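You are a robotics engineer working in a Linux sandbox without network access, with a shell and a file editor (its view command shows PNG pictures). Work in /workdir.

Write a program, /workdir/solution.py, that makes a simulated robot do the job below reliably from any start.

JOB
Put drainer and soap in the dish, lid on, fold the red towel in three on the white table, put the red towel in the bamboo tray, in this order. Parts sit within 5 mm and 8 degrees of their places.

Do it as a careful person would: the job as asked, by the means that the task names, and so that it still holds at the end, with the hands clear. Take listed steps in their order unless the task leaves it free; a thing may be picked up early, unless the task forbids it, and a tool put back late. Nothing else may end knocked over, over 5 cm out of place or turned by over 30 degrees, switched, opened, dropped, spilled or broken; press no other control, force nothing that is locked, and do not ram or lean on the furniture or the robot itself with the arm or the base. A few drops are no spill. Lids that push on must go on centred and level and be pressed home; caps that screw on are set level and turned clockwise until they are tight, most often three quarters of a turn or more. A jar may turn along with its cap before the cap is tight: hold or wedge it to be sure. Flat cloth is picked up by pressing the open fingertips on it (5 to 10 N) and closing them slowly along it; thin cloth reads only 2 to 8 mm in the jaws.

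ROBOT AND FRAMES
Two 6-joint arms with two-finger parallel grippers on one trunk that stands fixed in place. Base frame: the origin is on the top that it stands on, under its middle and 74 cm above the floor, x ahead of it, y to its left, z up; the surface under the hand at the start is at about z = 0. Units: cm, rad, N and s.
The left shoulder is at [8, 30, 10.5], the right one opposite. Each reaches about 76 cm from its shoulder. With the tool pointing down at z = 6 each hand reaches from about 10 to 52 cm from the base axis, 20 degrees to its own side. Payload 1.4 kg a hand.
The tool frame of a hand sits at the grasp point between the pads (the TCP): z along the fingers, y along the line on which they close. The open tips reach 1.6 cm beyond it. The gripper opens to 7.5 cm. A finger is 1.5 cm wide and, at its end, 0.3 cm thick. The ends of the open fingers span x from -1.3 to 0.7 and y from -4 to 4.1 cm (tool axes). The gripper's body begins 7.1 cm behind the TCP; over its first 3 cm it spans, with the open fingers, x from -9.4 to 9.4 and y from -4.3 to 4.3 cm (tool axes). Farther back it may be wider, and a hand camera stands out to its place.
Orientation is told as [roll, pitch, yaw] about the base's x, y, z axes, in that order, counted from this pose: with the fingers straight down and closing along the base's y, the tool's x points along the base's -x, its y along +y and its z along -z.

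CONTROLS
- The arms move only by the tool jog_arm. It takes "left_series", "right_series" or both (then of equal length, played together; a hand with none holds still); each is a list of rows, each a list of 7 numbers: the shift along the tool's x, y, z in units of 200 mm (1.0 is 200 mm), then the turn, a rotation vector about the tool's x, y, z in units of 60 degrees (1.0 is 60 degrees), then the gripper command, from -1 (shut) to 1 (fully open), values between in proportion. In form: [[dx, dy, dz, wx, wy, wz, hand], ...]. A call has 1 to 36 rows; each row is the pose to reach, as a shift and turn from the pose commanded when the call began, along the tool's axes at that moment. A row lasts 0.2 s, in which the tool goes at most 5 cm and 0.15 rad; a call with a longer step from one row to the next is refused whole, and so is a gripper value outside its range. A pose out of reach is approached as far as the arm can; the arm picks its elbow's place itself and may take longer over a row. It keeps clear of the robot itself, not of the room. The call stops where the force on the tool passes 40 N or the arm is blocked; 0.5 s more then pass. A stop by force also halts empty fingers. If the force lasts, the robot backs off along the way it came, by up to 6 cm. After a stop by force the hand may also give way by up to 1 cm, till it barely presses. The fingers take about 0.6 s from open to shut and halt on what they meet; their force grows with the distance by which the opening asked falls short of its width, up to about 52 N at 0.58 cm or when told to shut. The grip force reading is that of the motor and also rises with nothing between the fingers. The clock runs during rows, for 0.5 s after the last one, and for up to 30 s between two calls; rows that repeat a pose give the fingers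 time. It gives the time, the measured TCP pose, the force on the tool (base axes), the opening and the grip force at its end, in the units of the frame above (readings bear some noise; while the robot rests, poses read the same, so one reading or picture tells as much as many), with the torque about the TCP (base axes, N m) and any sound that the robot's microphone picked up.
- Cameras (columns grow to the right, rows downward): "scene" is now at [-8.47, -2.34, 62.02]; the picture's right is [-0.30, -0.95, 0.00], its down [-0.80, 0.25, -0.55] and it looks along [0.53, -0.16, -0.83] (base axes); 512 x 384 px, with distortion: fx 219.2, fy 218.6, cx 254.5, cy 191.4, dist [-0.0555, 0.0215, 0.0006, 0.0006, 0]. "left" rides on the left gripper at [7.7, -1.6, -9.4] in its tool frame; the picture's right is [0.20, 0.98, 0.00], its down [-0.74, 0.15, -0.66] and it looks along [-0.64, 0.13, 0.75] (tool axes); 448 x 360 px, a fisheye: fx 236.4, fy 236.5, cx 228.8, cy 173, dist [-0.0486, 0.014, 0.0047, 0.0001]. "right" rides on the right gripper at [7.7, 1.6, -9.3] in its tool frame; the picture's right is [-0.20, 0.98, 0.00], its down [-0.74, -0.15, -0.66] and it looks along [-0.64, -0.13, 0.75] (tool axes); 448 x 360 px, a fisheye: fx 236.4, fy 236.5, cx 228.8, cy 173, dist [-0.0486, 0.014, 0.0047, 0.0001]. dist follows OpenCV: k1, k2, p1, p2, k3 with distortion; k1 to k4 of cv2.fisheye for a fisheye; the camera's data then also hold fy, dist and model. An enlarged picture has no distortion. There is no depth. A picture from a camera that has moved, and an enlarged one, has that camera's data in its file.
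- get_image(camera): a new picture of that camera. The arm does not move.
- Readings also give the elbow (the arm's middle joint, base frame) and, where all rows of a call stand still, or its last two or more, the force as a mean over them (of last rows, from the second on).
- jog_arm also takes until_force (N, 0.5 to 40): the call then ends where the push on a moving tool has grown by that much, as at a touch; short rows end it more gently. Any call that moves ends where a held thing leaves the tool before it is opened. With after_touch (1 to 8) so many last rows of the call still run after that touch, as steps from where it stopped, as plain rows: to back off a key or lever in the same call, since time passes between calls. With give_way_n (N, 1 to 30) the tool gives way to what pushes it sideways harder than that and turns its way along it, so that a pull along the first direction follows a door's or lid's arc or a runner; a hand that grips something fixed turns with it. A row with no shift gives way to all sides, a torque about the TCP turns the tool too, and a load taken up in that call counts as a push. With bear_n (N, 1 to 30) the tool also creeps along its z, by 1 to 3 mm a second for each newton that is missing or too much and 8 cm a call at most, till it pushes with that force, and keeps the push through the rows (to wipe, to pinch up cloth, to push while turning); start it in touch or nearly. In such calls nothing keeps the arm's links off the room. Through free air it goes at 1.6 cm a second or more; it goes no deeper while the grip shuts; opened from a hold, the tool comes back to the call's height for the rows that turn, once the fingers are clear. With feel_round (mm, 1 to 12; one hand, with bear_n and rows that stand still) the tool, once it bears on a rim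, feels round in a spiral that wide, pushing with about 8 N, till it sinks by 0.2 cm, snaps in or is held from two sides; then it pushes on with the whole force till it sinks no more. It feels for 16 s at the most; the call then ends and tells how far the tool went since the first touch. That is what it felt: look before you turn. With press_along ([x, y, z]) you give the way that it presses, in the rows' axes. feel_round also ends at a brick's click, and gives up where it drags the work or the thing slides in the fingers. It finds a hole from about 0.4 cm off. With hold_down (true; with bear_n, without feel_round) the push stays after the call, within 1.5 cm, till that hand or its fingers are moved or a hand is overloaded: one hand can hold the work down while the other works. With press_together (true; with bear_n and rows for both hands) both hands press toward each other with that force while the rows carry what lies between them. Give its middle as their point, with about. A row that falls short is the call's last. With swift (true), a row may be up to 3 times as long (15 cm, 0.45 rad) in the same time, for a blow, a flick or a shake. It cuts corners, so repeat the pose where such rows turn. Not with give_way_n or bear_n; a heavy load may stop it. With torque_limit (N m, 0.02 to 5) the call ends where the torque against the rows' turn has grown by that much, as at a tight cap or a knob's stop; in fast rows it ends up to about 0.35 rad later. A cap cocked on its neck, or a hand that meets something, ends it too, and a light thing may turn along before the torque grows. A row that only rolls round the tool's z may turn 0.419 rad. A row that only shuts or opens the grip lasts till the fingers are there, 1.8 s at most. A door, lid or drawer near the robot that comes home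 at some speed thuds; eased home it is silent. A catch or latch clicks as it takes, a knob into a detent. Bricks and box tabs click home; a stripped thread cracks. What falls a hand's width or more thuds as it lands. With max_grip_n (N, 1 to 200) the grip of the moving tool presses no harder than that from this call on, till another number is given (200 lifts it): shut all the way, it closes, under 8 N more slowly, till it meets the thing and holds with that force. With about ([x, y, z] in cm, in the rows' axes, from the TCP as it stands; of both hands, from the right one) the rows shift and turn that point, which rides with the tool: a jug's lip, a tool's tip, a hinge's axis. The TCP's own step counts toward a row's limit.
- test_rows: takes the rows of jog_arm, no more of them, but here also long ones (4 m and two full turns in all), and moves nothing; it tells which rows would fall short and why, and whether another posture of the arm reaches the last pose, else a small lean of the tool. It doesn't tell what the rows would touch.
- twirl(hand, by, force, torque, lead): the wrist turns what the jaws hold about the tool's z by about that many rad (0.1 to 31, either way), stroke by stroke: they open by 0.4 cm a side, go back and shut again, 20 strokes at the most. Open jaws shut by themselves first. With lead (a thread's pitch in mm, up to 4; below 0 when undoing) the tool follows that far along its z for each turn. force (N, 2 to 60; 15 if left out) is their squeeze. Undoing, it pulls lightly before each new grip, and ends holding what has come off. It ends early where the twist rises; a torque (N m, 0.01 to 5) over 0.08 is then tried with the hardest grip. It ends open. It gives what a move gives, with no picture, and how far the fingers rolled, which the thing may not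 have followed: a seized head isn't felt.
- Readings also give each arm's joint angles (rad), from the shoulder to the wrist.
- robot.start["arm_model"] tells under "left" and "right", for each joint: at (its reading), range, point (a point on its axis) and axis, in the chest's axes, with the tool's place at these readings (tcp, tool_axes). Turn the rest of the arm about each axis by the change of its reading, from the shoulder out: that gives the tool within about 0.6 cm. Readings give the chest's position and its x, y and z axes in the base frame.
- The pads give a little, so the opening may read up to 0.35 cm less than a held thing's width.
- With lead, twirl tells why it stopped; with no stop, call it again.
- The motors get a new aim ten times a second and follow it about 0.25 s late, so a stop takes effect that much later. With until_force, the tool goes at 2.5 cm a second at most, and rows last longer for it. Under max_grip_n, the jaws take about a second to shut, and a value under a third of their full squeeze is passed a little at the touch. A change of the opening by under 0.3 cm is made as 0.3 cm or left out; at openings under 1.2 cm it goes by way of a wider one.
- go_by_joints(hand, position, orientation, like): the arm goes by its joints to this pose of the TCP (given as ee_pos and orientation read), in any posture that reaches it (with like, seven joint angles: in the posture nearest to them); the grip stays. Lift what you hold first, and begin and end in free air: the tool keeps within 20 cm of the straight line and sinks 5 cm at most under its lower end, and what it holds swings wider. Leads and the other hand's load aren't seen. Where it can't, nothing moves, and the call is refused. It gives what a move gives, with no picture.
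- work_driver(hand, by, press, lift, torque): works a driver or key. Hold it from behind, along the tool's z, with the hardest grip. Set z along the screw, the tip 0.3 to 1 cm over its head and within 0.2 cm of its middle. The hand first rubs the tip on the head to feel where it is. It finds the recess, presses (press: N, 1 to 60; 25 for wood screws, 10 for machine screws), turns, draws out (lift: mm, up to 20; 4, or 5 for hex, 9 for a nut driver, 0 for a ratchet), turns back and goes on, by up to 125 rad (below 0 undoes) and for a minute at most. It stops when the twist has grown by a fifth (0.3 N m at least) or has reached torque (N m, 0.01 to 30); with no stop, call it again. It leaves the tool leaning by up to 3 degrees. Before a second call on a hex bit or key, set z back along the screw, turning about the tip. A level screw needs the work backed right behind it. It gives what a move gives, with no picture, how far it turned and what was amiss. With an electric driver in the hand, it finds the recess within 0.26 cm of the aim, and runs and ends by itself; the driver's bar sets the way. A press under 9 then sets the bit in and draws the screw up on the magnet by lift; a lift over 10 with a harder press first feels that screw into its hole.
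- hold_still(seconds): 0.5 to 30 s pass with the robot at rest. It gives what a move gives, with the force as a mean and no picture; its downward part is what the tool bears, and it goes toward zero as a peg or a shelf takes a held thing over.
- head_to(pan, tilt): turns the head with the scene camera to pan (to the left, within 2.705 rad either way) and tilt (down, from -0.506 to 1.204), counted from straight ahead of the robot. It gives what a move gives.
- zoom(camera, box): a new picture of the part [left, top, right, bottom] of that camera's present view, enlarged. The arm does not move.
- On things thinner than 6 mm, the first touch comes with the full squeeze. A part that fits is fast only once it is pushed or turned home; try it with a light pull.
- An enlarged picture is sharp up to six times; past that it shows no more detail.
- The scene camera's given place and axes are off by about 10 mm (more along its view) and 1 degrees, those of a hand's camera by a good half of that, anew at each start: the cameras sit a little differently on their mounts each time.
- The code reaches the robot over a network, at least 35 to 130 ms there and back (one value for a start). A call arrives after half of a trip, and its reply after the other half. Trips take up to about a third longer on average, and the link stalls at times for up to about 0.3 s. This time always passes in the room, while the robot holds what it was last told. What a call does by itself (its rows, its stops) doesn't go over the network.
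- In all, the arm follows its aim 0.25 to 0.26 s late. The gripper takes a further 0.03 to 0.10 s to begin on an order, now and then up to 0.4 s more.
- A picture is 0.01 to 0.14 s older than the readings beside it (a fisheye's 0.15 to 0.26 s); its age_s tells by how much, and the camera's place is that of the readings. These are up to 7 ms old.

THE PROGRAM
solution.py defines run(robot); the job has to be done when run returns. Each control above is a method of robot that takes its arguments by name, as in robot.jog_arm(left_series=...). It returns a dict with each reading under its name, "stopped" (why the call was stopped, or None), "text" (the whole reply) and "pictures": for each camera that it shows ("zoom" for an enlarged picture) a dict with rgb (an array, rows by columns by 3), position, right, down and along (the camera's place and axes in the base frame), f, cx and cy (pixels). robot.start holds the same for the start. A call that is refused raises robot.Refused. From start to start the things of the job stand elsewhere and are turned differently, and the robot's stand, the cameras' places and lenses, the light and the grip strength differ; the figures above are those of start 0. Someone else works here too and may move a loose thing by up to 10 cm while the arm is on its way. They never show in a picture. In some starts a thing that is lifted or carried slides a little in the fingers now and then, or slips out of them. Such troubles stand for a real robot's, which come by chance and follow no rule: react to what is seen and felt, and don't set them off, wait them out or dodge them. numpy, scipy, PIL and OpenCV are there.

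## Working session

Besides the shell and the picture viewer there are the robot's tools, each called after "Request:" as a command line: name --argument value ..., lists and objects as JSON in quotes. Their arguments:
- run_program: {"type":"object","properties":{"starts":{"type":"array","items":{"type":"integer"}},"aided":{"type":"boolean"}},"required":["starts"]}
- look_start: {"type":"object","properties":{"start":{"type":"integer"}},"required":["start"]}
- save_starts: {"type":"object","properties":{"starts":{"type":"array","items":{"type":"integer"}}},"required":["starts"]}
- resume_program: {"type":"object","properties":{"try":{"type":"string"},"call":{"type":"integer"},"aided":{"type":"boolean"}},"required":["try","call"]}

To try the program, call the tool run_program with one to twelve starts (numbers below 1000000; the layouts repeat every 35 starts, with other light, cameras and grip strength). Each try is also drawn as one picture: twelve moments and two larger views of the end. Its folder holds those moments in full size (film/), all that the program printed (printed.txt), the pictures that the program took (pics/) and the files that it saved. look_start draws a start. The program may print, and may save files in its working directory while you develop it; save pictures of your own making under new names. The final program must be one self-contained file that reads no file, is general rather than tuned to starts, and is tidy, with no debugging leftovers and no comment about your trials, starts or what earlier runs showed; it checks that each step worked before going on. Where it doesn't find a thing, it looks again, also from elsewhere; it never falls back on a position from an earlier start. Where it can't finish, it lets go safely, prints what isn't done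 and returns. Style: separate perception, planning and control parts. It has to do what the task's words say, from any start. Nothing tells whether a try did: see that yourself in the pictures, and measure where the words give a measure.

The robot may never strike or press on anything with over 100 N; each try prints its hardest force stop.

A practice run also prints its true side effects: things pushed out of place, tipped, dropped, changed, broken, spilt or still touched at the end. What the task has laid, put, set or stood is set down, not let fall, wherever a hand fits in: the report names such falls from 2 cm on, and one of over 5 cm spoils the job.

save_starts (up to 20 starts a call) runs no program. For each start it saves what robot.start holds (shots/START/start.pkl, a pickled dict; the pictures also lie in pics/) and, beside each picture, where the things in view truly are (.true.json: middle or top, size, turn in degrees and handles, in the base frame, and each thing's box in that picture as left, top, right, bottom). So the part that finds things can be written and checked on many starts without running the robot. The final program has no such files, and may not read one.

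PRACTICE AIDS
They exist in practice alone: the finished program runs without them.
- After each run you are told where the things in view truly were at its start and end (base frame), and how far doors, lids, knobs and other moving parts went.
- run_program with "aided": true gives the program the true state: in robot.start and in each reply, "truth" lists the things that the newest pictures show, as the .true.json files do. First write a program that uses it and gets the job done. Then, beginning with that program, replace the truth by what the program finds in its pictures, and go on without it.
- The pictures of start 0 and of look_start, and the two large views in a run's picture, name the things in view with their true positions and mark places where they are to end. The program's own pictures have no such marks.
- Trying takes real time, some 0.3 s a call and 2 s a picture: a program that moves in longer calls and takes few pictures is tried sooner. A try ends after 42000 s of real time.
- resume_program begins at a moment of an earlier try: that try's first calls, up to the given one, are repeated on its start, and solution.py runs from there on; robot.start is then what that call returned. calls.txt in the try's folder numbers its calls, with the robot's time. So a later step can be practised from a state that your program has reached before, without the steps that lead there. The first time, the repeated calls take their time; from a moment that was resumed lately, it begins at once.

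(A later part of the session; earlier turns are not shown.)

View /workdir/dev/t2.png

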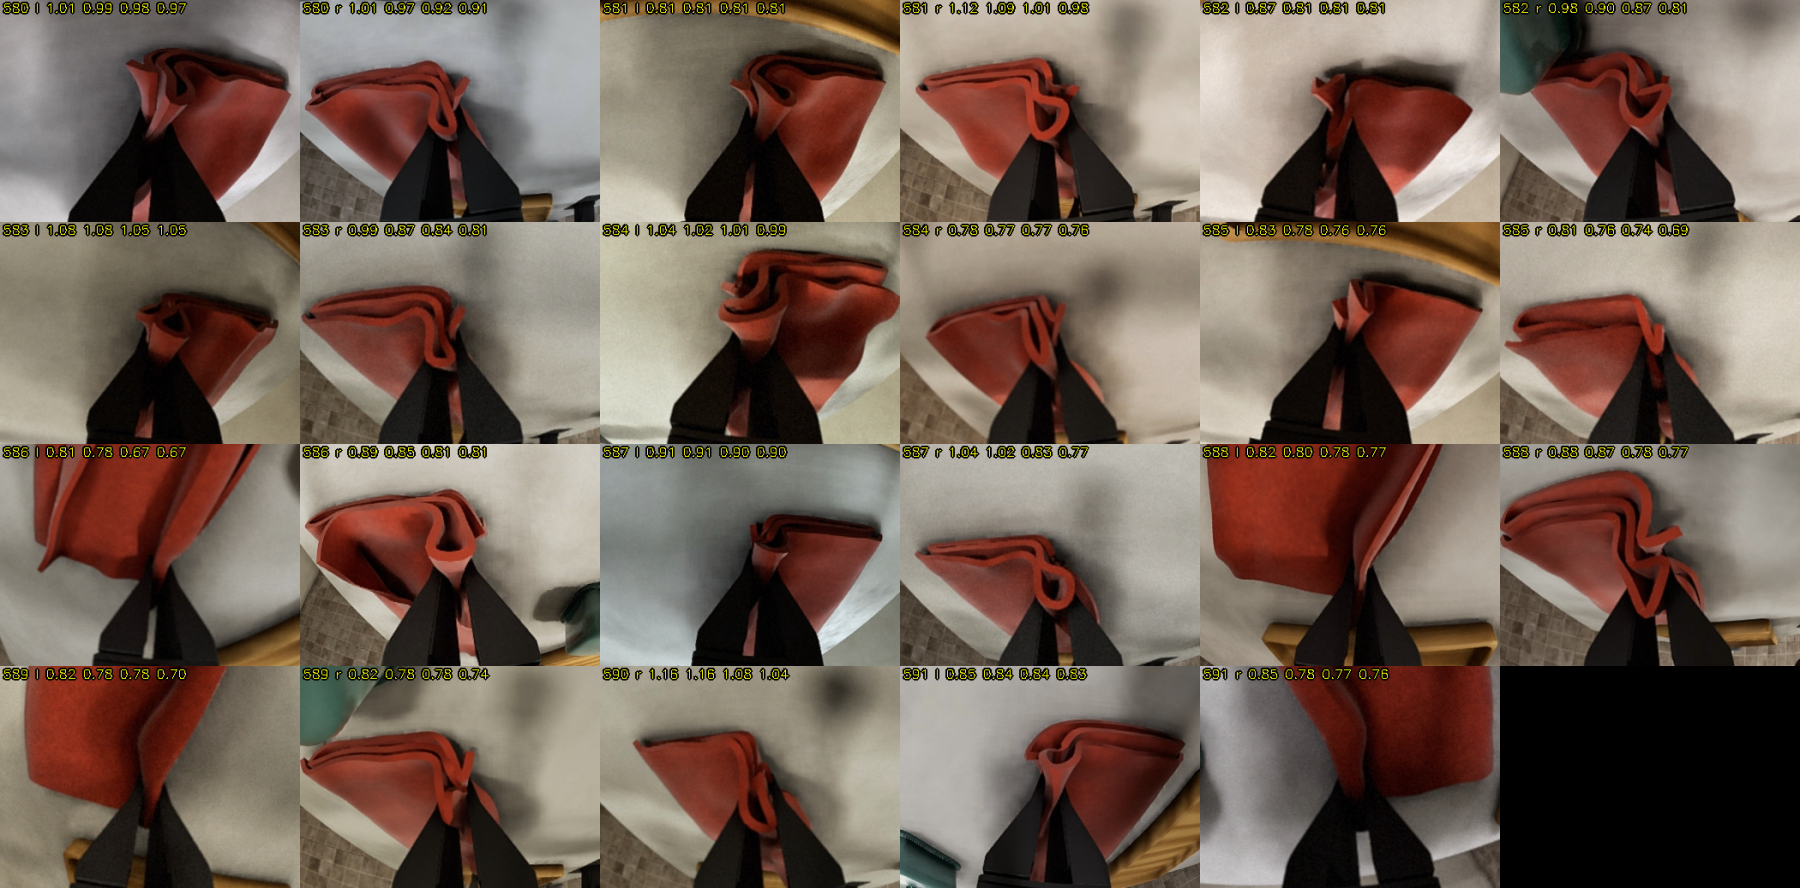

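View /workdir/dev/t.png

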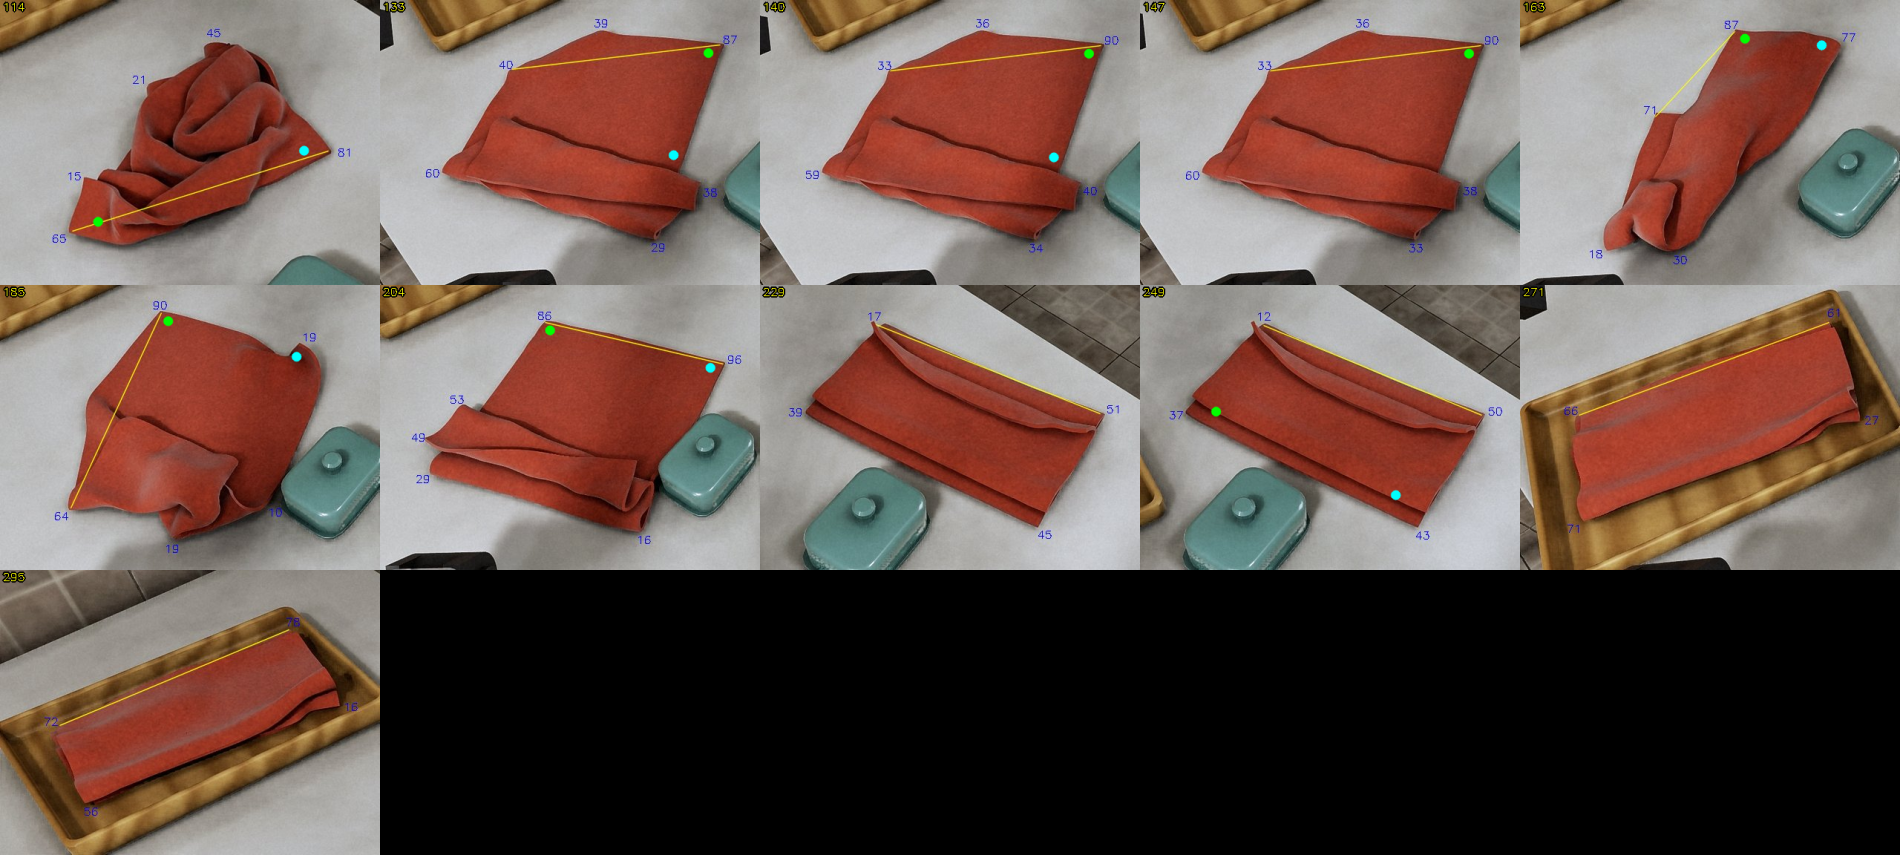

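```bash
cd /workdir/dev; cat src/50_plan.py; cat src/56_plan_tray.py
```

```text
# ======================================================================================================================
# Planning
# ======================================================================================================================

class Obstacles:
    """What stands on the table, as upright blocks: x, y, yaw, half length, half width, corner radius and height."""

    def __init__(self, scene, without=()):
        rows = [(*xy, 0, 6, 6, 6, 12) for xy in scene.clutter]
        rows += [(x, y, 0, 1.3, 1.3, 1.3, z) for x, y, z in scene.cloth]
        rows += [row for shape, pose in scene.poses.items() if shape not in without for row in self.body(shape, pose)]
        self.blocks = np.array([*rows, self.wall(scene)], float)

    def body(self, shape, pose):
        x, y, z = pose[0]
        return [(x, y, yaw_of(pose), *shape.half, 0.2 * shape.half.min(), z + shape.points[:, 2].max()),
                (x, y, 0, 1, 1, 1, z + shape.height)]

    @staticmethod
    def wall(scene):
        """The block of the wall at the tray's end of the table."""
        middle, along = scene.table[0][:2], scene.table[1][:2, 0]
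        along = along * np.sign(along @ (scene.poses[TRAY][0][:2] - middle) if TRAY in scene.poses else along[1])
        return (*(middle + along * (TABLE_HALF[0] + 50)), heading(along), 51, 150, 1, 200)

    def gap(self, centres, radii):
        """The least gap between the blocks and a set of spheres, or each of an array of such sets."""
        x, y, yaw, half_length, half_width, radius, height = self.blocks.T
        dx, dy = centres[..., :1] - x, centres[..., 1:2] - y
        along = np.abs(dx * np.cos(yaw) + dy * np.sin(yaw)) - half_length + radius
        across = np.abs(dy * np.cos(yaw) - dx * np.sin(yaw)) - half_width + radius
        side = np.hypot(np.maximum(along, 0), np.maximum(across, 0)) + np.minimum(np.maximum(along, across), 0) - radius
        top = centres[..., 2:] - height
        apart = np.hypot(np.maximum(side, 0), np.maximum(top, 0)) + np.minimum(np.maximum(side, top), 0)
        return (apart.min(-1) - radii).min(-1)

    def arm_gap(self, hand, joints, opening):
        """The least gap between an arm and the blocks, the robot itself or, but for the fingers, the table."""
        centres, radii = arm_spheres(hand, joints, opening)
        table = (centres[..., 7:-6, 2] - radii[7:-6]).min(-1)
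        return np.minimum(np.minimum(self.gap(centres[..., 7:, :], radii[7:]), table), own_gap((centres, radii)))

    def clearance(self, hand, poses, opening, room=0.08):
        """The arm's least gap for each of an array of tool poses; negative for those that are out of reach."""
        joints = inverse(hand, *poses)
        in_reach, gaps = joint_room(joints) > room, np.full(joints.shape[:-1], -1.0)
        gaps[in_reach] = self.arm_gap(hand, joints[in_reach], opening)
        return gaps


class OpenTrayObstacles(Obstacles):
    """The same for fingers that may reach into the tray, of which only the rim counts."""

    def body(self, shape, pose):
        if shape is not TRAY:
            return super().body(shape, pose)
        return [(*placed(at_height(side * RIM_HALF * axis, 0.0), pose)[:2], yaw_of(pose), *TRAY.half - RIM_HALF * axis,
                 0.1, TRAY.height) for axis in np.eye(2) for side in (-1, 1)]


def other_hand(hand):
    return HANDS[1 - HANDS.index(hand)]


RAISED = np.array([PARKED[1:5], [0.0, 1.45, 1.2, np.pi / 2], [0.45, 1.1, 0.95, np.pi / 2]])


def joint_path(hand, start, goal, opening, obstacles, other):
    """The shortest roomy one of a few ways through free air, else the roomiest, as a row of joint angles; or None."""
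    def vias(joints):
        above = [reaching(hand, raised(forward(hand, joints), by), 0.6) for by in (5, 12)]
        return [via for via in above if via is not None] + [np.array([joints[0], *high, joints[5]]) for high in RAISED]

    ways = [[start, *first, *second, goal] for first in [[], *zip(vias(start))] for second in [[], *zip(vias(goal))]]
    best = (-2.0, None)
    for way in sorted(ways, key=lambda way: np.linalg.norm(np.diff(way, axis=0), axis=1).sum()):
        path = np.vstack([start, resample(way, (np.abs(np.diff(way, axis=0)).max(1) / 0.04).astype(int) + 1)])
        spheres = arm_spheres(hand, path, opening)
        tips = spheres[0][:, -2:]
        gaps = np.min([obstacles.arm_gap(hand, path, opening), sphere_gap(spheres, other) - 2, tips[..., 2].min(1)], 0)
        gone = np.append(0, np.cumsum(np.linalg.norm(np.diff(tips[:, 0], axis=0), axis=1)))
        wanted = np.minimum(np.minimum(gaps[0] + 0.15 * gone, gaps[-1] + 0.15 * (gone[-1] - gone)) - 0.4, 2.5)
        best = max(best, ((gaps - wanted).min(), path), key=lambda option: option[0])
        if best[0] >= 0:
            break
    return best[1]


def rows_needed(hand, path):
    """For each point of a path of joint angles, how many rows it takes to get there."""
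    tcps, rots = forward(hand, path)
    turns = np.linalg.norm(rotation_vector(np.swapaxes(rots[:-1], 1, 2) @ rots[1:]), axis=1)
    shifts = np.linalg.norm(np.diff(tcps, axis=0), axis=1)
    return np.append(0, np.cumsum(np.maximum(np.maximum(turns / Arms.ROW_TURN, shifts / Arms.ROW_SHIFT), 1e-6))) * 1.06


def spread_over(hand, path, count):
    """So many points of a path of joint angles, equally far apart in rows."""
    rows = rows_needed(hand, path)
    return np.stack([np.interp(np.linspace(0, rows[-1], count + 1)[1:], rows, column) for column in path.T], 1)


def resample(corners, counts):
    """Points along a polyline, so many to each leg; the first corner is left out."""
    corners = np.array(corners, float)
    return np.concatenate([np.linspace(a, b, n + 1)[1:] for a, b, n in zip(corners, corners[1:], counts)])


# ======================================================================================================================
# Planning: the tray
# ======================================================================================================================
# Only two hands keep the folded towel flat, and one of them can't reach the tray where it stands. So the tray is slid
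# to a berth, which is a site that heads across it toward the robot, and is slid back with the towel in it.

STACK_HALF = np.array([9.0, 15.5])
BERTH_HALF = TRAY.half[::-1]
SQUARE = np.array([point for point in square_grid((0, 0), 1, 0.25).reshape(-1, 2)
                   if np.abs(point).max() == 1 or not np.any(point % 0.5)])
SLIDING_COST = 1.5
RIM_OPENING, RIM_HOLD = 3.2, 1.55
RIM = np.array([(x, side * RIM_HALF[1], 0.0) for side in (-1, 1) for x in np.linspace(-14, 14, 9)] +
               [(side * RIM_HALF[0], y, np.pi / 2) for side in (-1, 1) for y in np.linspace(-8, 8, 5)])


def tray_room(scene, sites):
    """For each berth, the tray's gap to the robot and other rigid things; it may jut out over the table's edge."""
    points = at_site(sites[:, None], *(SQUARE * BERTH_HALF).T)
    things = rigid_things(scene, (TRAY,)).gap(at_height(points, -20.0), np.zeros(len(SQUARE)))
    return np.minimum(things, np.minimum(body_gap(points) - 1.5, table_margin(scene.table, points) + 6).min(-1))


def stack_gap(stacks, sites):
    """For each site of the folded towel and each berth, the gap between towel and tray."""
    offsets = at_site(stacks[:, None, None], *(SQUARE * STACK_HALF).T) - sites[:, None, :2]
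    along = direction(sites[:, None, 2])
    beyond = np.abs(np.stack([(offsets * along).sum(-1), (offsets * normal(along)).sum(-1)], -1)) - BERTH_HALF
    return (np.linalg.norm(hinge(beyond), axis=-1) + np.minimum(beyond.max(-1), 0)).min(-1)


def berth_of(tray):
    return np.append(tray[0][:2], yaw_of(tray) + np.pi / 2)


def way_to(scene, sites):
    """The shift and turn that take the tray to a berth, or to each of an array of them."""
    change = sites - berth_of(scene.poses[TRAY])
    return at_height(change, wrap(change[..., 2], np.pi))


def berths(scene, most):
    """At most so many berths that both hands can reach, and what it costs to slide the tray there."""
    now = berth_of(scene.poses[TRAY])
    changes = every(range(-54, 55, 3), range(-54, 55, 3), np.radians(range(-84, 85, 12)))
    sites, cost = now + changes, distance(changes, (0, 0)) / 30 + np.abs(changes[:, 2]) + SLIDING_COST * changes.any(1)
    to_robot = heading(sites) + np.pi
    sites[:, 2] = to_robot + wrap(sites[:, 2] - to_robot, np.pi)
    reach = np.max([distance(at_site(sites, LAY_IN[0][0][0], SIDE[hand] * CARRY_HALF), arm_base(hand))
                    for hand in HANDS], 0)
    near = (reach < np.where(cost > 0, 71, 74)) & (reach > 50 * (cost > 0))
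    sites, cost, reach = sites[near], cost[near], reach[near]
    room = np.where(cost > 0, tray_room(scene, sites), 5.0)
    room_halfway = tray_room(scene, sites - way_to(scene, sites) / 2)
    cost += 0.08 * hinge(reach - 62) + 0.3 * hinge(3.5 - room) + 0.2 * hinge(-room_halfway)
    sites, cost = sites[room > 1.5], cost[room > 1.5]
    ranks = np.unique((np.linspace(0, 1, most, endpoint=False) ** 1.5 * len(cost)).astype(int))[:len(cost)]
    return sites[np.argsort(cost)[ranks]], np.sort(cost)[ranks]


def stow_costs(scene, stacks, spare, half=CARRY_HALF):
    """The berths, and for each site of the folded towel and each of them how awkward it is to stow it that way."""
    sites, cost = berths(scene, 500 if len(stacks) > 2 else 4000)
    gap = stack_gap(stacks, sites) - spare - 1.2 * (cost >= SLIDING_COST)
    gap_halfway = stack_gap(stacks, sites - way_to(scene, sites) / 2)
    cost = cost + 0.2 * hinge(2.5 - gap) + 1.5 * hinge(1 - gap) + 0.3 * hinge(-gap_halfway)
    for hand in HANDS:
        spots = at_site(stacks, STACK_HALF[0] - AT_STACK.depth, SIDE[hand] * half)
        take = pinch_costs(hand, spots, stacks[:, 2], AT_STACK, rigid_things(scene, (TRAY,)))[1]
        lay = np.stack([laying_strain(hand, sites, half, grip) for grip in tool_axes(FLIPS)], -1)
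        cost += (take.reshape(len(stacks), 1, len(FLIPS), -1).min(-1) + lay).min(-1)
    return sites, cost


def cost_after_fold(scene, sites, spare):
    """For each site of the towel's lowest edge, how awkward it is to stow the towel once it is folded there."""
    stacks = np.column_stack([at_site(sites, STACK_HALF[0] - 0.5, 0), sites[:, 2] + np.pi])
    return stow_costs(scene, stacks, spare)[1].min(1)


def laying_strain(hand, sites, half, grips):
    return (strain(hand, sites, [LAY_IN[0][0], LAY_IN[1][0]], half, grips, HANGING) +
            strain(hand, sites, LAY_IN[1][-1:], half, grips, REACHING))


def tray_path(scene, berth, stack=None):
    """Berths along a free way from where the tray is to this one, or None."""
    now, change, shares = berth_of(scene.poses[TRAY]), way_to(scene, berth), np.linspace(0, 1, 13)[:, None]
    for wanted, bulge, lag in itertools.product((2.0, 1.0), (0, 2, -2, 4, -4, 8, -8, 12, -12), (0, 0.3, -0.3)):
        detour = np.append(bulge * direction(heading(change) + np.pi / 2), lag)
        path = now + shares * change + np.sin(np.pi * shares) * detour
        room = np.minimum(tray_room(scene, path), np.inf if stack is None else stack_gap(stack[None], path)[0] + 0.5)
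        if room.min() >= min(room[0], room[-1], wanted) - 0.3:
            return path
    return None


def plan_slide(scene, path):
    """The hand, its grip on the rim and the tray's poses as far along the path as that grip takes it; or None."""
    spots, yaws, tilts = (np.array(column) for column in zip(*itertools.product(RIM, (0, np.pi), TILTS)))
    rots = tool_axes(spots[:, 2] + yaws, tilts)
    tcps, obstacles = tcp_for(at_height(spots, RIM_HOLD), rots), rigid_things(scene, (TRAY,))
    poses = [standing(site, yaw_of(scene.poses[TRAY]) + site[2] - path[0, 2]) for site in path]
    cloth = distance(placed(at_height(spots, 0.0), poses[0])[:, None], scene.cloth).min(1, initial=10.0)
    options = []
    for hand in HANDS:
        cost = 2 * tilts ** 2 + 0.05 * distance(spots, (0, 0)) + 0.3 * hinge(4 - cloth)
        cost[obstacles.clearance(hand, compose(raised(poses[0], HOVER), (tcps, rots)), OPEN, 0.02) < 1] = np.inf
        worst = np.zeros(len(cost))
        for count, pose in enumerate(poses, 1):
            tools = compose(pose, (tcps, rots))
            tight = 4 * hinge(0.3 - pose_room(hand, *tools)) + 1.5 * falls_short(hand, tools, 1.5, 1.0)
            worst = np.maximum(worst, np.where(obstacles.clearance(hand, tools, RIM_OPENING) > 1.5, tight, np.inf))
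            best, rest = (cost + worst).argmin(), len(poses) - count
            total = cost[best] + worst[best] + 2 * (rest > 0) + 0.3 * rest
            if count > 4 and np.isfinite(total):
                options.append((total, hand, (tcps[best], rots[best]), poses[:count]))
    return min(options, key=lambda option: option[0])[1:] if options else None


def slide_to(scene, berth, stack=None):
    path = tray_path(scene, berth, stack)
    return None if path is None else plan_slide(scene, path)


def plan_clearing(scene):
    """A slide that takes the tray away from where the towel is best spread; None if there is little to gain."""
    others = {shape: pose for shape, pose in scene.poses.items() if shape is not TRAY}
    site = spread_sites(replace(scene, poses=others))[0]
    changes = every(range(-20, 21, 2), range(-20, 21, 2), np.radians(range(-24, 25, 12)))
    sites, now = berth_of(scene.poses[TRAY]) + changes, len(changes) // 2
    gap = stack_gap(np.array([[*at_site(site, ahead, 0), site[2]] for ahead in (-5, -19)]), sites).min(0)
    room = tray_room(scene, sites)
    cost = distance(changes, (0, 0)) / 10 + 1.5 * np.abs(changes[:, 2]) + hinge(8 - gap)
    cost += 2 * hinge(min(room[now], 4) - room)
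    best = np.argsort(cost)[:60:6]
    return first_found(slide_to(scene, site) for site in sites[best[cost[best] < cost[now] - 3]])


def plan_stow(stack, scene):
    """Lifts the folded towel by the long edge that its site heads to and lays it in the tray.

    The stack's fourth number is its width. Gives the move and, if the tray has to come to its site first, the slide.
    """
    plan = first_found(stow_by(stack, scene, CARRY_HALF + change) for change in (0.0, -1.5, 1.5, 3.0))
    if plan is None:
        raise Failed("the hands cannot bring towel and tray together")
    return plan


def stow_by(stack, scene, half):
    """The same with the left hand so far to the left of the stack's middle and the other opposite; or None."""
    sites, costs = stow_costs(scene, stack[None, :3], 0.0, half)
    spots = {hand: Corner(at_site(stack, stack[3] / 2, SIDE[hand] * half), stack[2] + np.pi, juts=False)
             for hand in HANDS}
    for index in np.argsort(costs[0])[:20]:
        site, slide = sites[index], None
        if costs[0, index] > 12:
            break
        if np.abs(way_to(scene, site)).max() > 1e-6:
            slide = slide_to(scene, site, stack[:3])
            if not slide:
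                continue
        then = replace(scene, poses={**scene.poses, TRAY: standing(site, site[2] + np.pi / 2)})
        pinches = best_pair(*(ranked_pinches(hand, spots[hand], 0, AT_STACK, rigid_things(scene, (TRAY,)),
                                             later=partial(laying_strain, hand, site[None], half)) for hand in HANDS))
        if not pinches:
            continue
        hold = Hold(grips_of(pinches), half, HANGING, REACHING, most_twist=0.65)
        for move in first_workable(then, pinches, stack[2], hold, [site], LAY_IN):
            note('stow', half, costs[0, index], site, [np.arccos(-p.rot[2, 2]) for p in pinches.values()])
            return move, slide
    return None
```

```bash
cd /workdir/dev; cat src/10_head.py src/30_control.py; cat t82.py
```

```text
"""Assemble the soap dish, fold the towel in three and lay it in the tray.

Lengths are in cm and angles in rad, in the robot's base frame. A pose is a pair (position, rotation matrix).
The file has five parts: geometry, control, perception, planning and the job itself.
"""
import itertools
import re
from contextlib import suppress
from dataclasses import dataclass, field, replace
from functools import partial

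import cv2
import numpy as np
from scipy import ndimage
from scipy.optimize import least_squares
from scipy.spatial.transform import Rotation

HANDS = ("left", "right")
SIDE = {"left": 1.0, "right": -1.0}
UP = np.array([0.0, 0.0, 1.0])


class Failed(Exception):
    """A step did not work out."""


# ======================================================================================================================
# Control
# ======================================================================================================================

class Arms:
    """Moves the arms along paths of poses and keeps track of the pose and opening that each one was last told."""

    ROWS, ROW_SHIFT, ROW_TURN = 36, 4.9, 0.147
    SWING = np.array([0.7, 1, 1, 1, 1, 0.7])

    def __init__(self, robot):
        self.robot = robot
        self.reading = robot.start
        self.aim = {hand: self.pose(hand) for hand in HANDS}
        self.opening = {hand: OPEN if self.width(hand) > 1 else 0.0 for hand in HANDS}
        self.unsure = set()  # the hands whose command is known only from their readings

    def pose(self, hand):
        turned = Rotation.from_euler("xyz", self.reading[f"{hand}_orientation"]).as_matrix()
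        return np.array(self.reading[f"{hand}_ee_pos"], float), turned @ DOWN

    def joints(self, hand):
        return np.delete(self.reading[f"{hand}_joint angles"], 2)

    def width(self, hand):
        return self.reading[f"{hand}_width"]

    def squeezes(self, hand):
        """Whether the fingers press on something thicker than cloth."""
        return self.width(hand) > 1.0 and self.reading[f"{hand}_gripper_force"] > 1.5

    def call(self, control, **arguments):
        try:
            reply = getattr(self.robot, control)(**arguments)
        except self.robot.Refused as reason:
            raise Failed(f"the robot refused {control}: {reason}") from reason
        if "left_ee_pos" in reply:
            self.reading = reply
        return reply

    def steps(self, paths, shift, turn):
        """Cuts paths of equal length into rows that both hands can play together."""
        rows = {hand: [] for hand in paths}
        last = {hand: (*self.aim[hand], self.opening[hand]) for hand in paths}
        for points in zip(*paths.values()):
            goals = {hand: (np.asarray(p[0], float), p[1], p[2] if len(p) > 2 else last[hand][2])
                     for hand, p in zip(paths, points)}
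            count = max(max(np.linalg.norm(goal[0] - last[hand][0]) / shift,
                            np.linalg.norm(rotation_vector(last[hand][1].T @ goal[1])) / turn, 1)
                        for hand, goal in goals.items())
            count = int(np.ceil(count))
            for hand, goal in goals.items():
                rows[hand] += [(*blend(last[hand], goal, (k + 1) / count), goal[2]) for k in range(count)]
            last = goals
        return rows

    def eased(self, hand, rows):
        """The rows with a start and a stop that take one swing of the hanging towel, and so don't set it swinging."""
        rows = [(*self.aim[hand], rows[0][2])] + rows
        progress = np.cumsum(np.convolve(np.ones(len(rows) - 1), self.SWING / self.SWING.sum()))
        index = np.minimum(progress.astype(int), len(rows) - 2)
        return [(*blend(rows[k], rows[k + 1], share), rows[k + 1][2]) for k, share in zip(index, progress - index)]

    def follow(self, paths, shift=ROW_SHIFT, turn=ROW_TURN, ease=False, **options):
        """Plays paths of (position, rotation[, opening]); tells whether the hands got to their ends."""
        rows = self.steps(paths, shift, turn)
        if ease:
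            rows = {hand: self.eased(hand, series) for hand, series in rows.items()}
        for _ in range(8):
            done = self.jog({hand: series[:self.ROWS] for hand, series in rows.items()}, **options)
            rows = self.steps({hand: series[done:] for hand, series in rows.items()}, self.ROW_SHIFT, self.ROW_TURN)
            if not done or not any(rows.values()):
                return done > 0
        return False

    def jog(self, rows, **options):
        """Plays one call, which ends where a row falls short. Gives the number of rows played; 0 after a mishap."""
        before = {hand: self.joints(hand) for hand in rows}
        series = {f"{hand}_series": [self.encode(hand, *row) for row in rows[hand]] for hand in rows}
        reply = self.call("jog_arm", **series, **options)
        short = re.search(r"out of reach.*?row (\d+)", reply["text"])
        done = int(short[1]) if short else max(map(len, rows.values()))
        for hand, path in rows.items():
            self.aim[hand], self.opening[hand] = path[done - 1][:2], path[0 if reply["stopped"] else done - 1][2]
            if reply["stopped"] or f"{hand} hand out of reach" in reply["text"]:
                self.resync(hand, [before[hand], self.joints(hand)])
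        miss = max(np.linalg.norm(self.aim[hand][0] - path[done - 1][0]) for hand, path in rows.items())
        return 0 if reply["stopped"] or miss > 2.5 else done

    def encode(self, hand, position, rot, opening):
        start, axes = self.aim[hand]
        row = [*(axes.T @ (position - start) / 20), *(rotation_vector(axes.T @ rot) / (np.pi / 3)),
               np.clip(2 * opening / OPEN - 1, -1, 1)]
        return [float(value) for value in row]

    def resync(self, hand, way):
        """Works out the command from the readings: having come this way, each joint trails it by its friction."""
        lead = np.zeros(6)
        for step in np.diff(way, axis=0):
            lead = np.clip(lead + step, -DEAD_BAND, DEAD_BAND)
        self.aim[hand] = forward(hand, self.joints(hand) + lead)
        self.unsure.add(hand)

    def check_aim(self, hand):
        """A hand that rests in free air is where it was told to be."""
        if np.linalg.norm(self.aim[hand][0] - self.pose(hand)[0]) > 2.5:
            note('LAG', hand, self.aim[hand][0] - self.pose(hand)[0])
            self.resync(hand, [self.joints(hand)])

    def go(self, goals, **options):
        return self.follow({hand: [goal] for hand, goal in goals.items()}, **options)

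    def set_jaws(self, hands, opening, **options):
        return self.go({hand: (*self.aim[hand], opening) for hand in hands}, **options)

    def overshoot(self, hand, pose):
        """The command that brings the readings to this pose in spite of the joints' friction."""
        joints = reaching(hand, pose, 0.16)
        if joints is None:
            raise Failed(f"the {hand} hand cannot reach its aim")
        return (*forward(hand, joints + DEAD_BAND * np.clip((joints - self.joints(hand)) / 0.004, -1, 1)), *pose[2:])

    def leading(self, hand, path):
        """The commands that keep the readings on a path of poses in spite of the joints' friction."""
        commands, last = [], self.joints(hand)
        lead = np.nan_to_num(inverse(hand, *self.aim[hand]) - last)
        for joints in (inverse(hand, *pose) for pose in path):
            lead, last = np.clip(lead + DEAD_BAND * (joints - last) / 0.004, -DEAD_BAND, DEAD_BAND), joints
            commands.append(forward(hand, joints + lead))
        return commands

    def track(self, paths, **options):
        """Like `follow`, with the readings, rather than the command, on the paths."""
        return self.follow({hand: self.leading(hand, path) for hand, path in paths.items()}, **options)

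    def settle(self, goals, shift=2.0, **options):
        """A short, straight move that ends with the readings, rather than the command, at the goals."""
        return self.go({hand: self.overshoot(hand, goal) for hand, goal in goals.items()}, shift=shift, **options)

    def approach(self, hand, goal, trim, shift=1.0):
        """One of a series of short moves in free air. `trim` makes up for earlier misses; gives the next trim."""
        self.settle({hand: (goal[0] + trim, *goal[1:])}, shift)
        return np.clip(trim + 0.45 * (goal[0] - self.pose(hand)[0]), -0.5, 0.5)

    def insist(self, hand, goal):
        """Makes up for the joints' give under a steady load, by commanding them on by what they lag."""
        for _ in range(3):
            lag = np.clip(np.nan_to_num(inverse(hand, *goal) - self.joints(hand)), -0.09, 0.09)
            joints = within_limits(inverse(hand, *self.aim[hand]) + lag, 0.02)
            if np.all(np.abs(lag) < DEAD_BAND + 0.008) or joint_room(joints) < 0:
                return
            if not self.go({hand: forward(hand, joints)}, shift=1.0, turn=0.04):
                return

    def coax(self, hand, goal, way):
        """Eases fingers that stick on the table on to their goal, which lies this way."""
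        for _ in range(4):
            if (tip_of(goal) - tip_of(self.pose(hand)))[:2] @ way < 0.7:
                return
            note('coax', hand, (tip_of(goal) - tip_of(self.pose(hand)))[:2] @ way, self.reading[hand + '_wrist_force'])
            position, rot = self.aim[hand]
            self.go({hand: within_reach(hand, (position + at_height(0.4 * way, 0.15), rot))})
exec(open('/workdir/dev/lib.py').read())
def scene_of(n):
    T=shot(n)['truth']; P=lambda t:standing(np.array(t.get('centre',t.get('top')))[:2],np.radians(t['yaw']))
    tb=find(T,'table'); sc=Scene(P(tb)); d=P(find(T,'dish')); tr=P(find(T,'tray') or next(t for t in T if 'tray' in t['name']))
    sc.poses={TRAY:standing(tr[0][:2],yaw_of(tr)+np.pi/2),LID:d,DISH:d}; return sc
class FT:
    def __init__(s,site): s.e=[(Corner(at_site(site,0,-15),0),Corner(at_site(site,0,15),0))]
    def open_edges(s): return s.e
rng=np.random.default_rng(0)
for n in map(int,sys.argv[1:]):
    try: sc=scene_of(n)
    except Exception as e: print(n,'no truth',e); continue
    sl=plan_clearing(sc)
    if sl: sc.poses[TRAY]=sl[2][-1]
    site=spread_sites(sc)[0]; mv=next(plan_folds(FT(site),sc),None)
    if mv is None: print(n,'NO FOLD'); continue
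    O=rigid_things(sc,(TRAY,)); O.blocks=O.blocks[:-1]; s=f'{n} fold {mv.site} room {floor_room(sc,mv.site[None],0,17,DISH)[0]:.1f} gaps'
    rng=np.random.default_rng(n)
    for k in range(3):
        st=np.array([*at_site(mv.site,8.5,0),mv.site[2]+np.pi,17.0]); st[:3]+=rng.normal(size=3)*[1.3,1.3,0.05]
        try: m,slide=plan_stow(st,sc)
        except Failed: s+=' FAIL'; continue
        g=min(O.gap(*[x[7:] for x in arm_spheres(h,inverse(h,*hover_pose(h,replace(p,spot=p.spot-f*2.2*direction(p.outward)),0.7)),7.0)]) for h,p in m.pinches.items() for f in (0,1))
        s+=f' {g:.1f}({m.hold.half})'
    print(s,flush=True)
```

```bash
cd /workdir/dev; grep -h PARTS ../runs/042_start*/out.txt | cut -c1-200; grep -h 'seat error' ../runs/043_start*/out.txt | cut -d' ' -f5- | sort | cut -c1-100
```

```text
97 80s/179 PARTS [[-0.08,-0.05,0.65,0.00,0],[-0.03,0.22,1.95,0.00,0],[0.05,-0.08,0.55,0.00,0]]
94 86s/216 PARTS [[0.09,0.03,0.65,0.00,0],[0.09,0.03,1.95,0.00,0],[0.20,-0.25,0.55,0.00,0]]
111 100s/232 PARTS [[0.10,-0.01,0.65,1.00,0],[0.00,0.00,1.95,0.00,0],[0.19,-0.11,0.55,0.00,0]]
147 119s/301 PARTS [[-0.01,0.10,0.65,0.00,0],[-0.26,-0.33,1.95,1.00,0],[-0.29,-0.14,0.55,0.00,0]]
111 101s/210 PARTS [[0.03,0.10,0.65,0.00,0],[0.17,-0.15,1.95,0.00,0],[-0.03,-0.10,0.55,-1.00,0]]
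96 86s/209 PARTS [[-0.05,0.13,0.65,0.00,0],[0.27,0.10,1.95,-1.00,0],[-0.04,-0.09,0.55,-1.00,0]]
112 92s/239 PARTS [[-0.10,-0.02,0.65,1.00,0],[-0.12,0.08,1.95,0.00,0],[0.13,-0.18,0.55,1.00,0]]
97 79s/172 PARTS [[-0.14,-0.14,0.65,-1.00,0],[0.00,0.00,1.95,0.00,0],[0.07,-0.07,0.55,0.00,0]]
108 94s/210 PARTS [[-0.09,-0.04,0.65,0.00,0],[-0.04,0.09,1.95,-1.00,0],[0.04,-0.09,0.55,1.00,0]]
126 120s/302 PARTS [[-0.05,0.08,0.65,1.00,0],[-0.11,0.17,1.95,0.00,0],[0.17,0.11,0.55,0.00,0]]
100 84s/221 PARTS [[0.02,0.14,0.65,0.00,0],[0.08,0.06,1.95,0.00,0],[-0.11,-0.20,0.55,0.00,0]]
97 79s/201 PARTS [[0.04,0.13,0.65,1.00,0],[-0.00,0.22,1.95,1.00,0],[-0.04,-0.13,0.55,0.00,0]]
drainer [-0.01,-0.07,-0.01] [-0.26,0.1,-0.01] None
drainer [-0.03,0.02,0.01] [-0.12,0.07,0.01] None
drainer [-0.05,0.05,0.0] [0.04,-0.01,0.01] None
drainer [-0.13,-0.05,0.01] [-0.12,-0.03,0.01] None
drainer [-0.14,-0.1,-0.01] [-0.19,-0.08,-0.01] None
drainer [-0.17,0.25,0.0] [-0.1,0.07,-0.0] None
drainer [-0.19,-0.13,0.03] [-0.13,-0.15,0.02] None
drainer [-0.29,0.17,-0.01] [-0.22,0.04,-0.01] None
drainer [-10.41,21.8,-1.11] None None
drainer [-19.19,26.73,-0.93] None None
drainer [0.06,0.06,0.02] [0.05,0.06,0.02] None
drainer [0.08,-0.01,0.02] [0.14,-0.02,0.01] None
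drainer [0.1,-0.14,0.01] [-0.03,-0.16,0.0] None
drainer [0.2,0.1,0.01] [0.04,-0.0,-0.01] None
drainer [18.42,16.61,1.04] None None
drainer [5.83,-20.56,-0.28] None None
drainer [8.01,13.26,0.99] None None
lid [-0.03,-0.11,-0.01] [-0.13,-0.09,0.01] None
lid [-0.05,-0.06,-0.01] [-0.21,-0.4,0.0] None
lid [-8.2,25.51,-0.18] None None
lid [-8.3,25.85,-0.12] None None
lid [0.01,0.2,0.0] [0.05,-0.0,0.02] None
lid [0.02,0.15,-0.01] [0.03,0.16,0.01] None
lid [0.05,0.19,-0.0] [-0.16,0.2,-0.0] None
lid [0.08,-0.05,0.01] [-0.31,0.17,0.01] None
lid [0.09,0.06,0.01] [0.05,0.17,0.01] None
lid [0.14,-0.0,0.03] [0.08,-0.13,0.0] None
lid [0.16,-0.03,0.01] [0.04,-0.03,0.01] None
lid [0.2,0.05,0.0] [0.11,0.04,-0.0] None
lid [0.23,0.04,0.01] [0.04,-0.03,-0.0] None
lid [0.34,-0.12,-0.0] [0.14,-0.12,0.0] None
soap [-0.01,-0.04,0.0] [-0.0,-0.06,0.02] None
soap [-0.04,-0.05,-0.0] [-0.02,-0.08,-0.01] None
soap [-0.04,0.14,-0.02] [0.05,-0.05,-0.02] None
soap [-0.11,-0.1,0.01] [-0.05,-0.11,0.01] None
soap [-0.15,-0.18,-0.03] [-0.29,-0.12,-0.03] None
soap [-0.23,-0.16,0.01] [-0.1,-0.15,-0.0] None
soap [-0.24,-0.07,-0.01] [-0.17,-0.0,-0.02] None
soap [-0.32,0.21,0.01] [-0.14,0.06,-0.01] None
soap [-6.36,20.3,0.5] None None
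soap [0.07,0.13,-0.05] [0.0,-0.06,-0.05] None
soap [0.12,-0.08,-0.01] [0.05,0.0,-0.0] None
soap [0.12,0.2,-0.01] [0.18,0.13,-0.02] None
soap [0.17,-0.03,-0.02] [0.25,-0.05,-0.0] None
soap [0.32,14.53,0.17] None None
soap [1.94,9.79,0.48] None None
soap [11.82,9.13,0.23] None None
soap [9.11,16.8,0.16] None None
```

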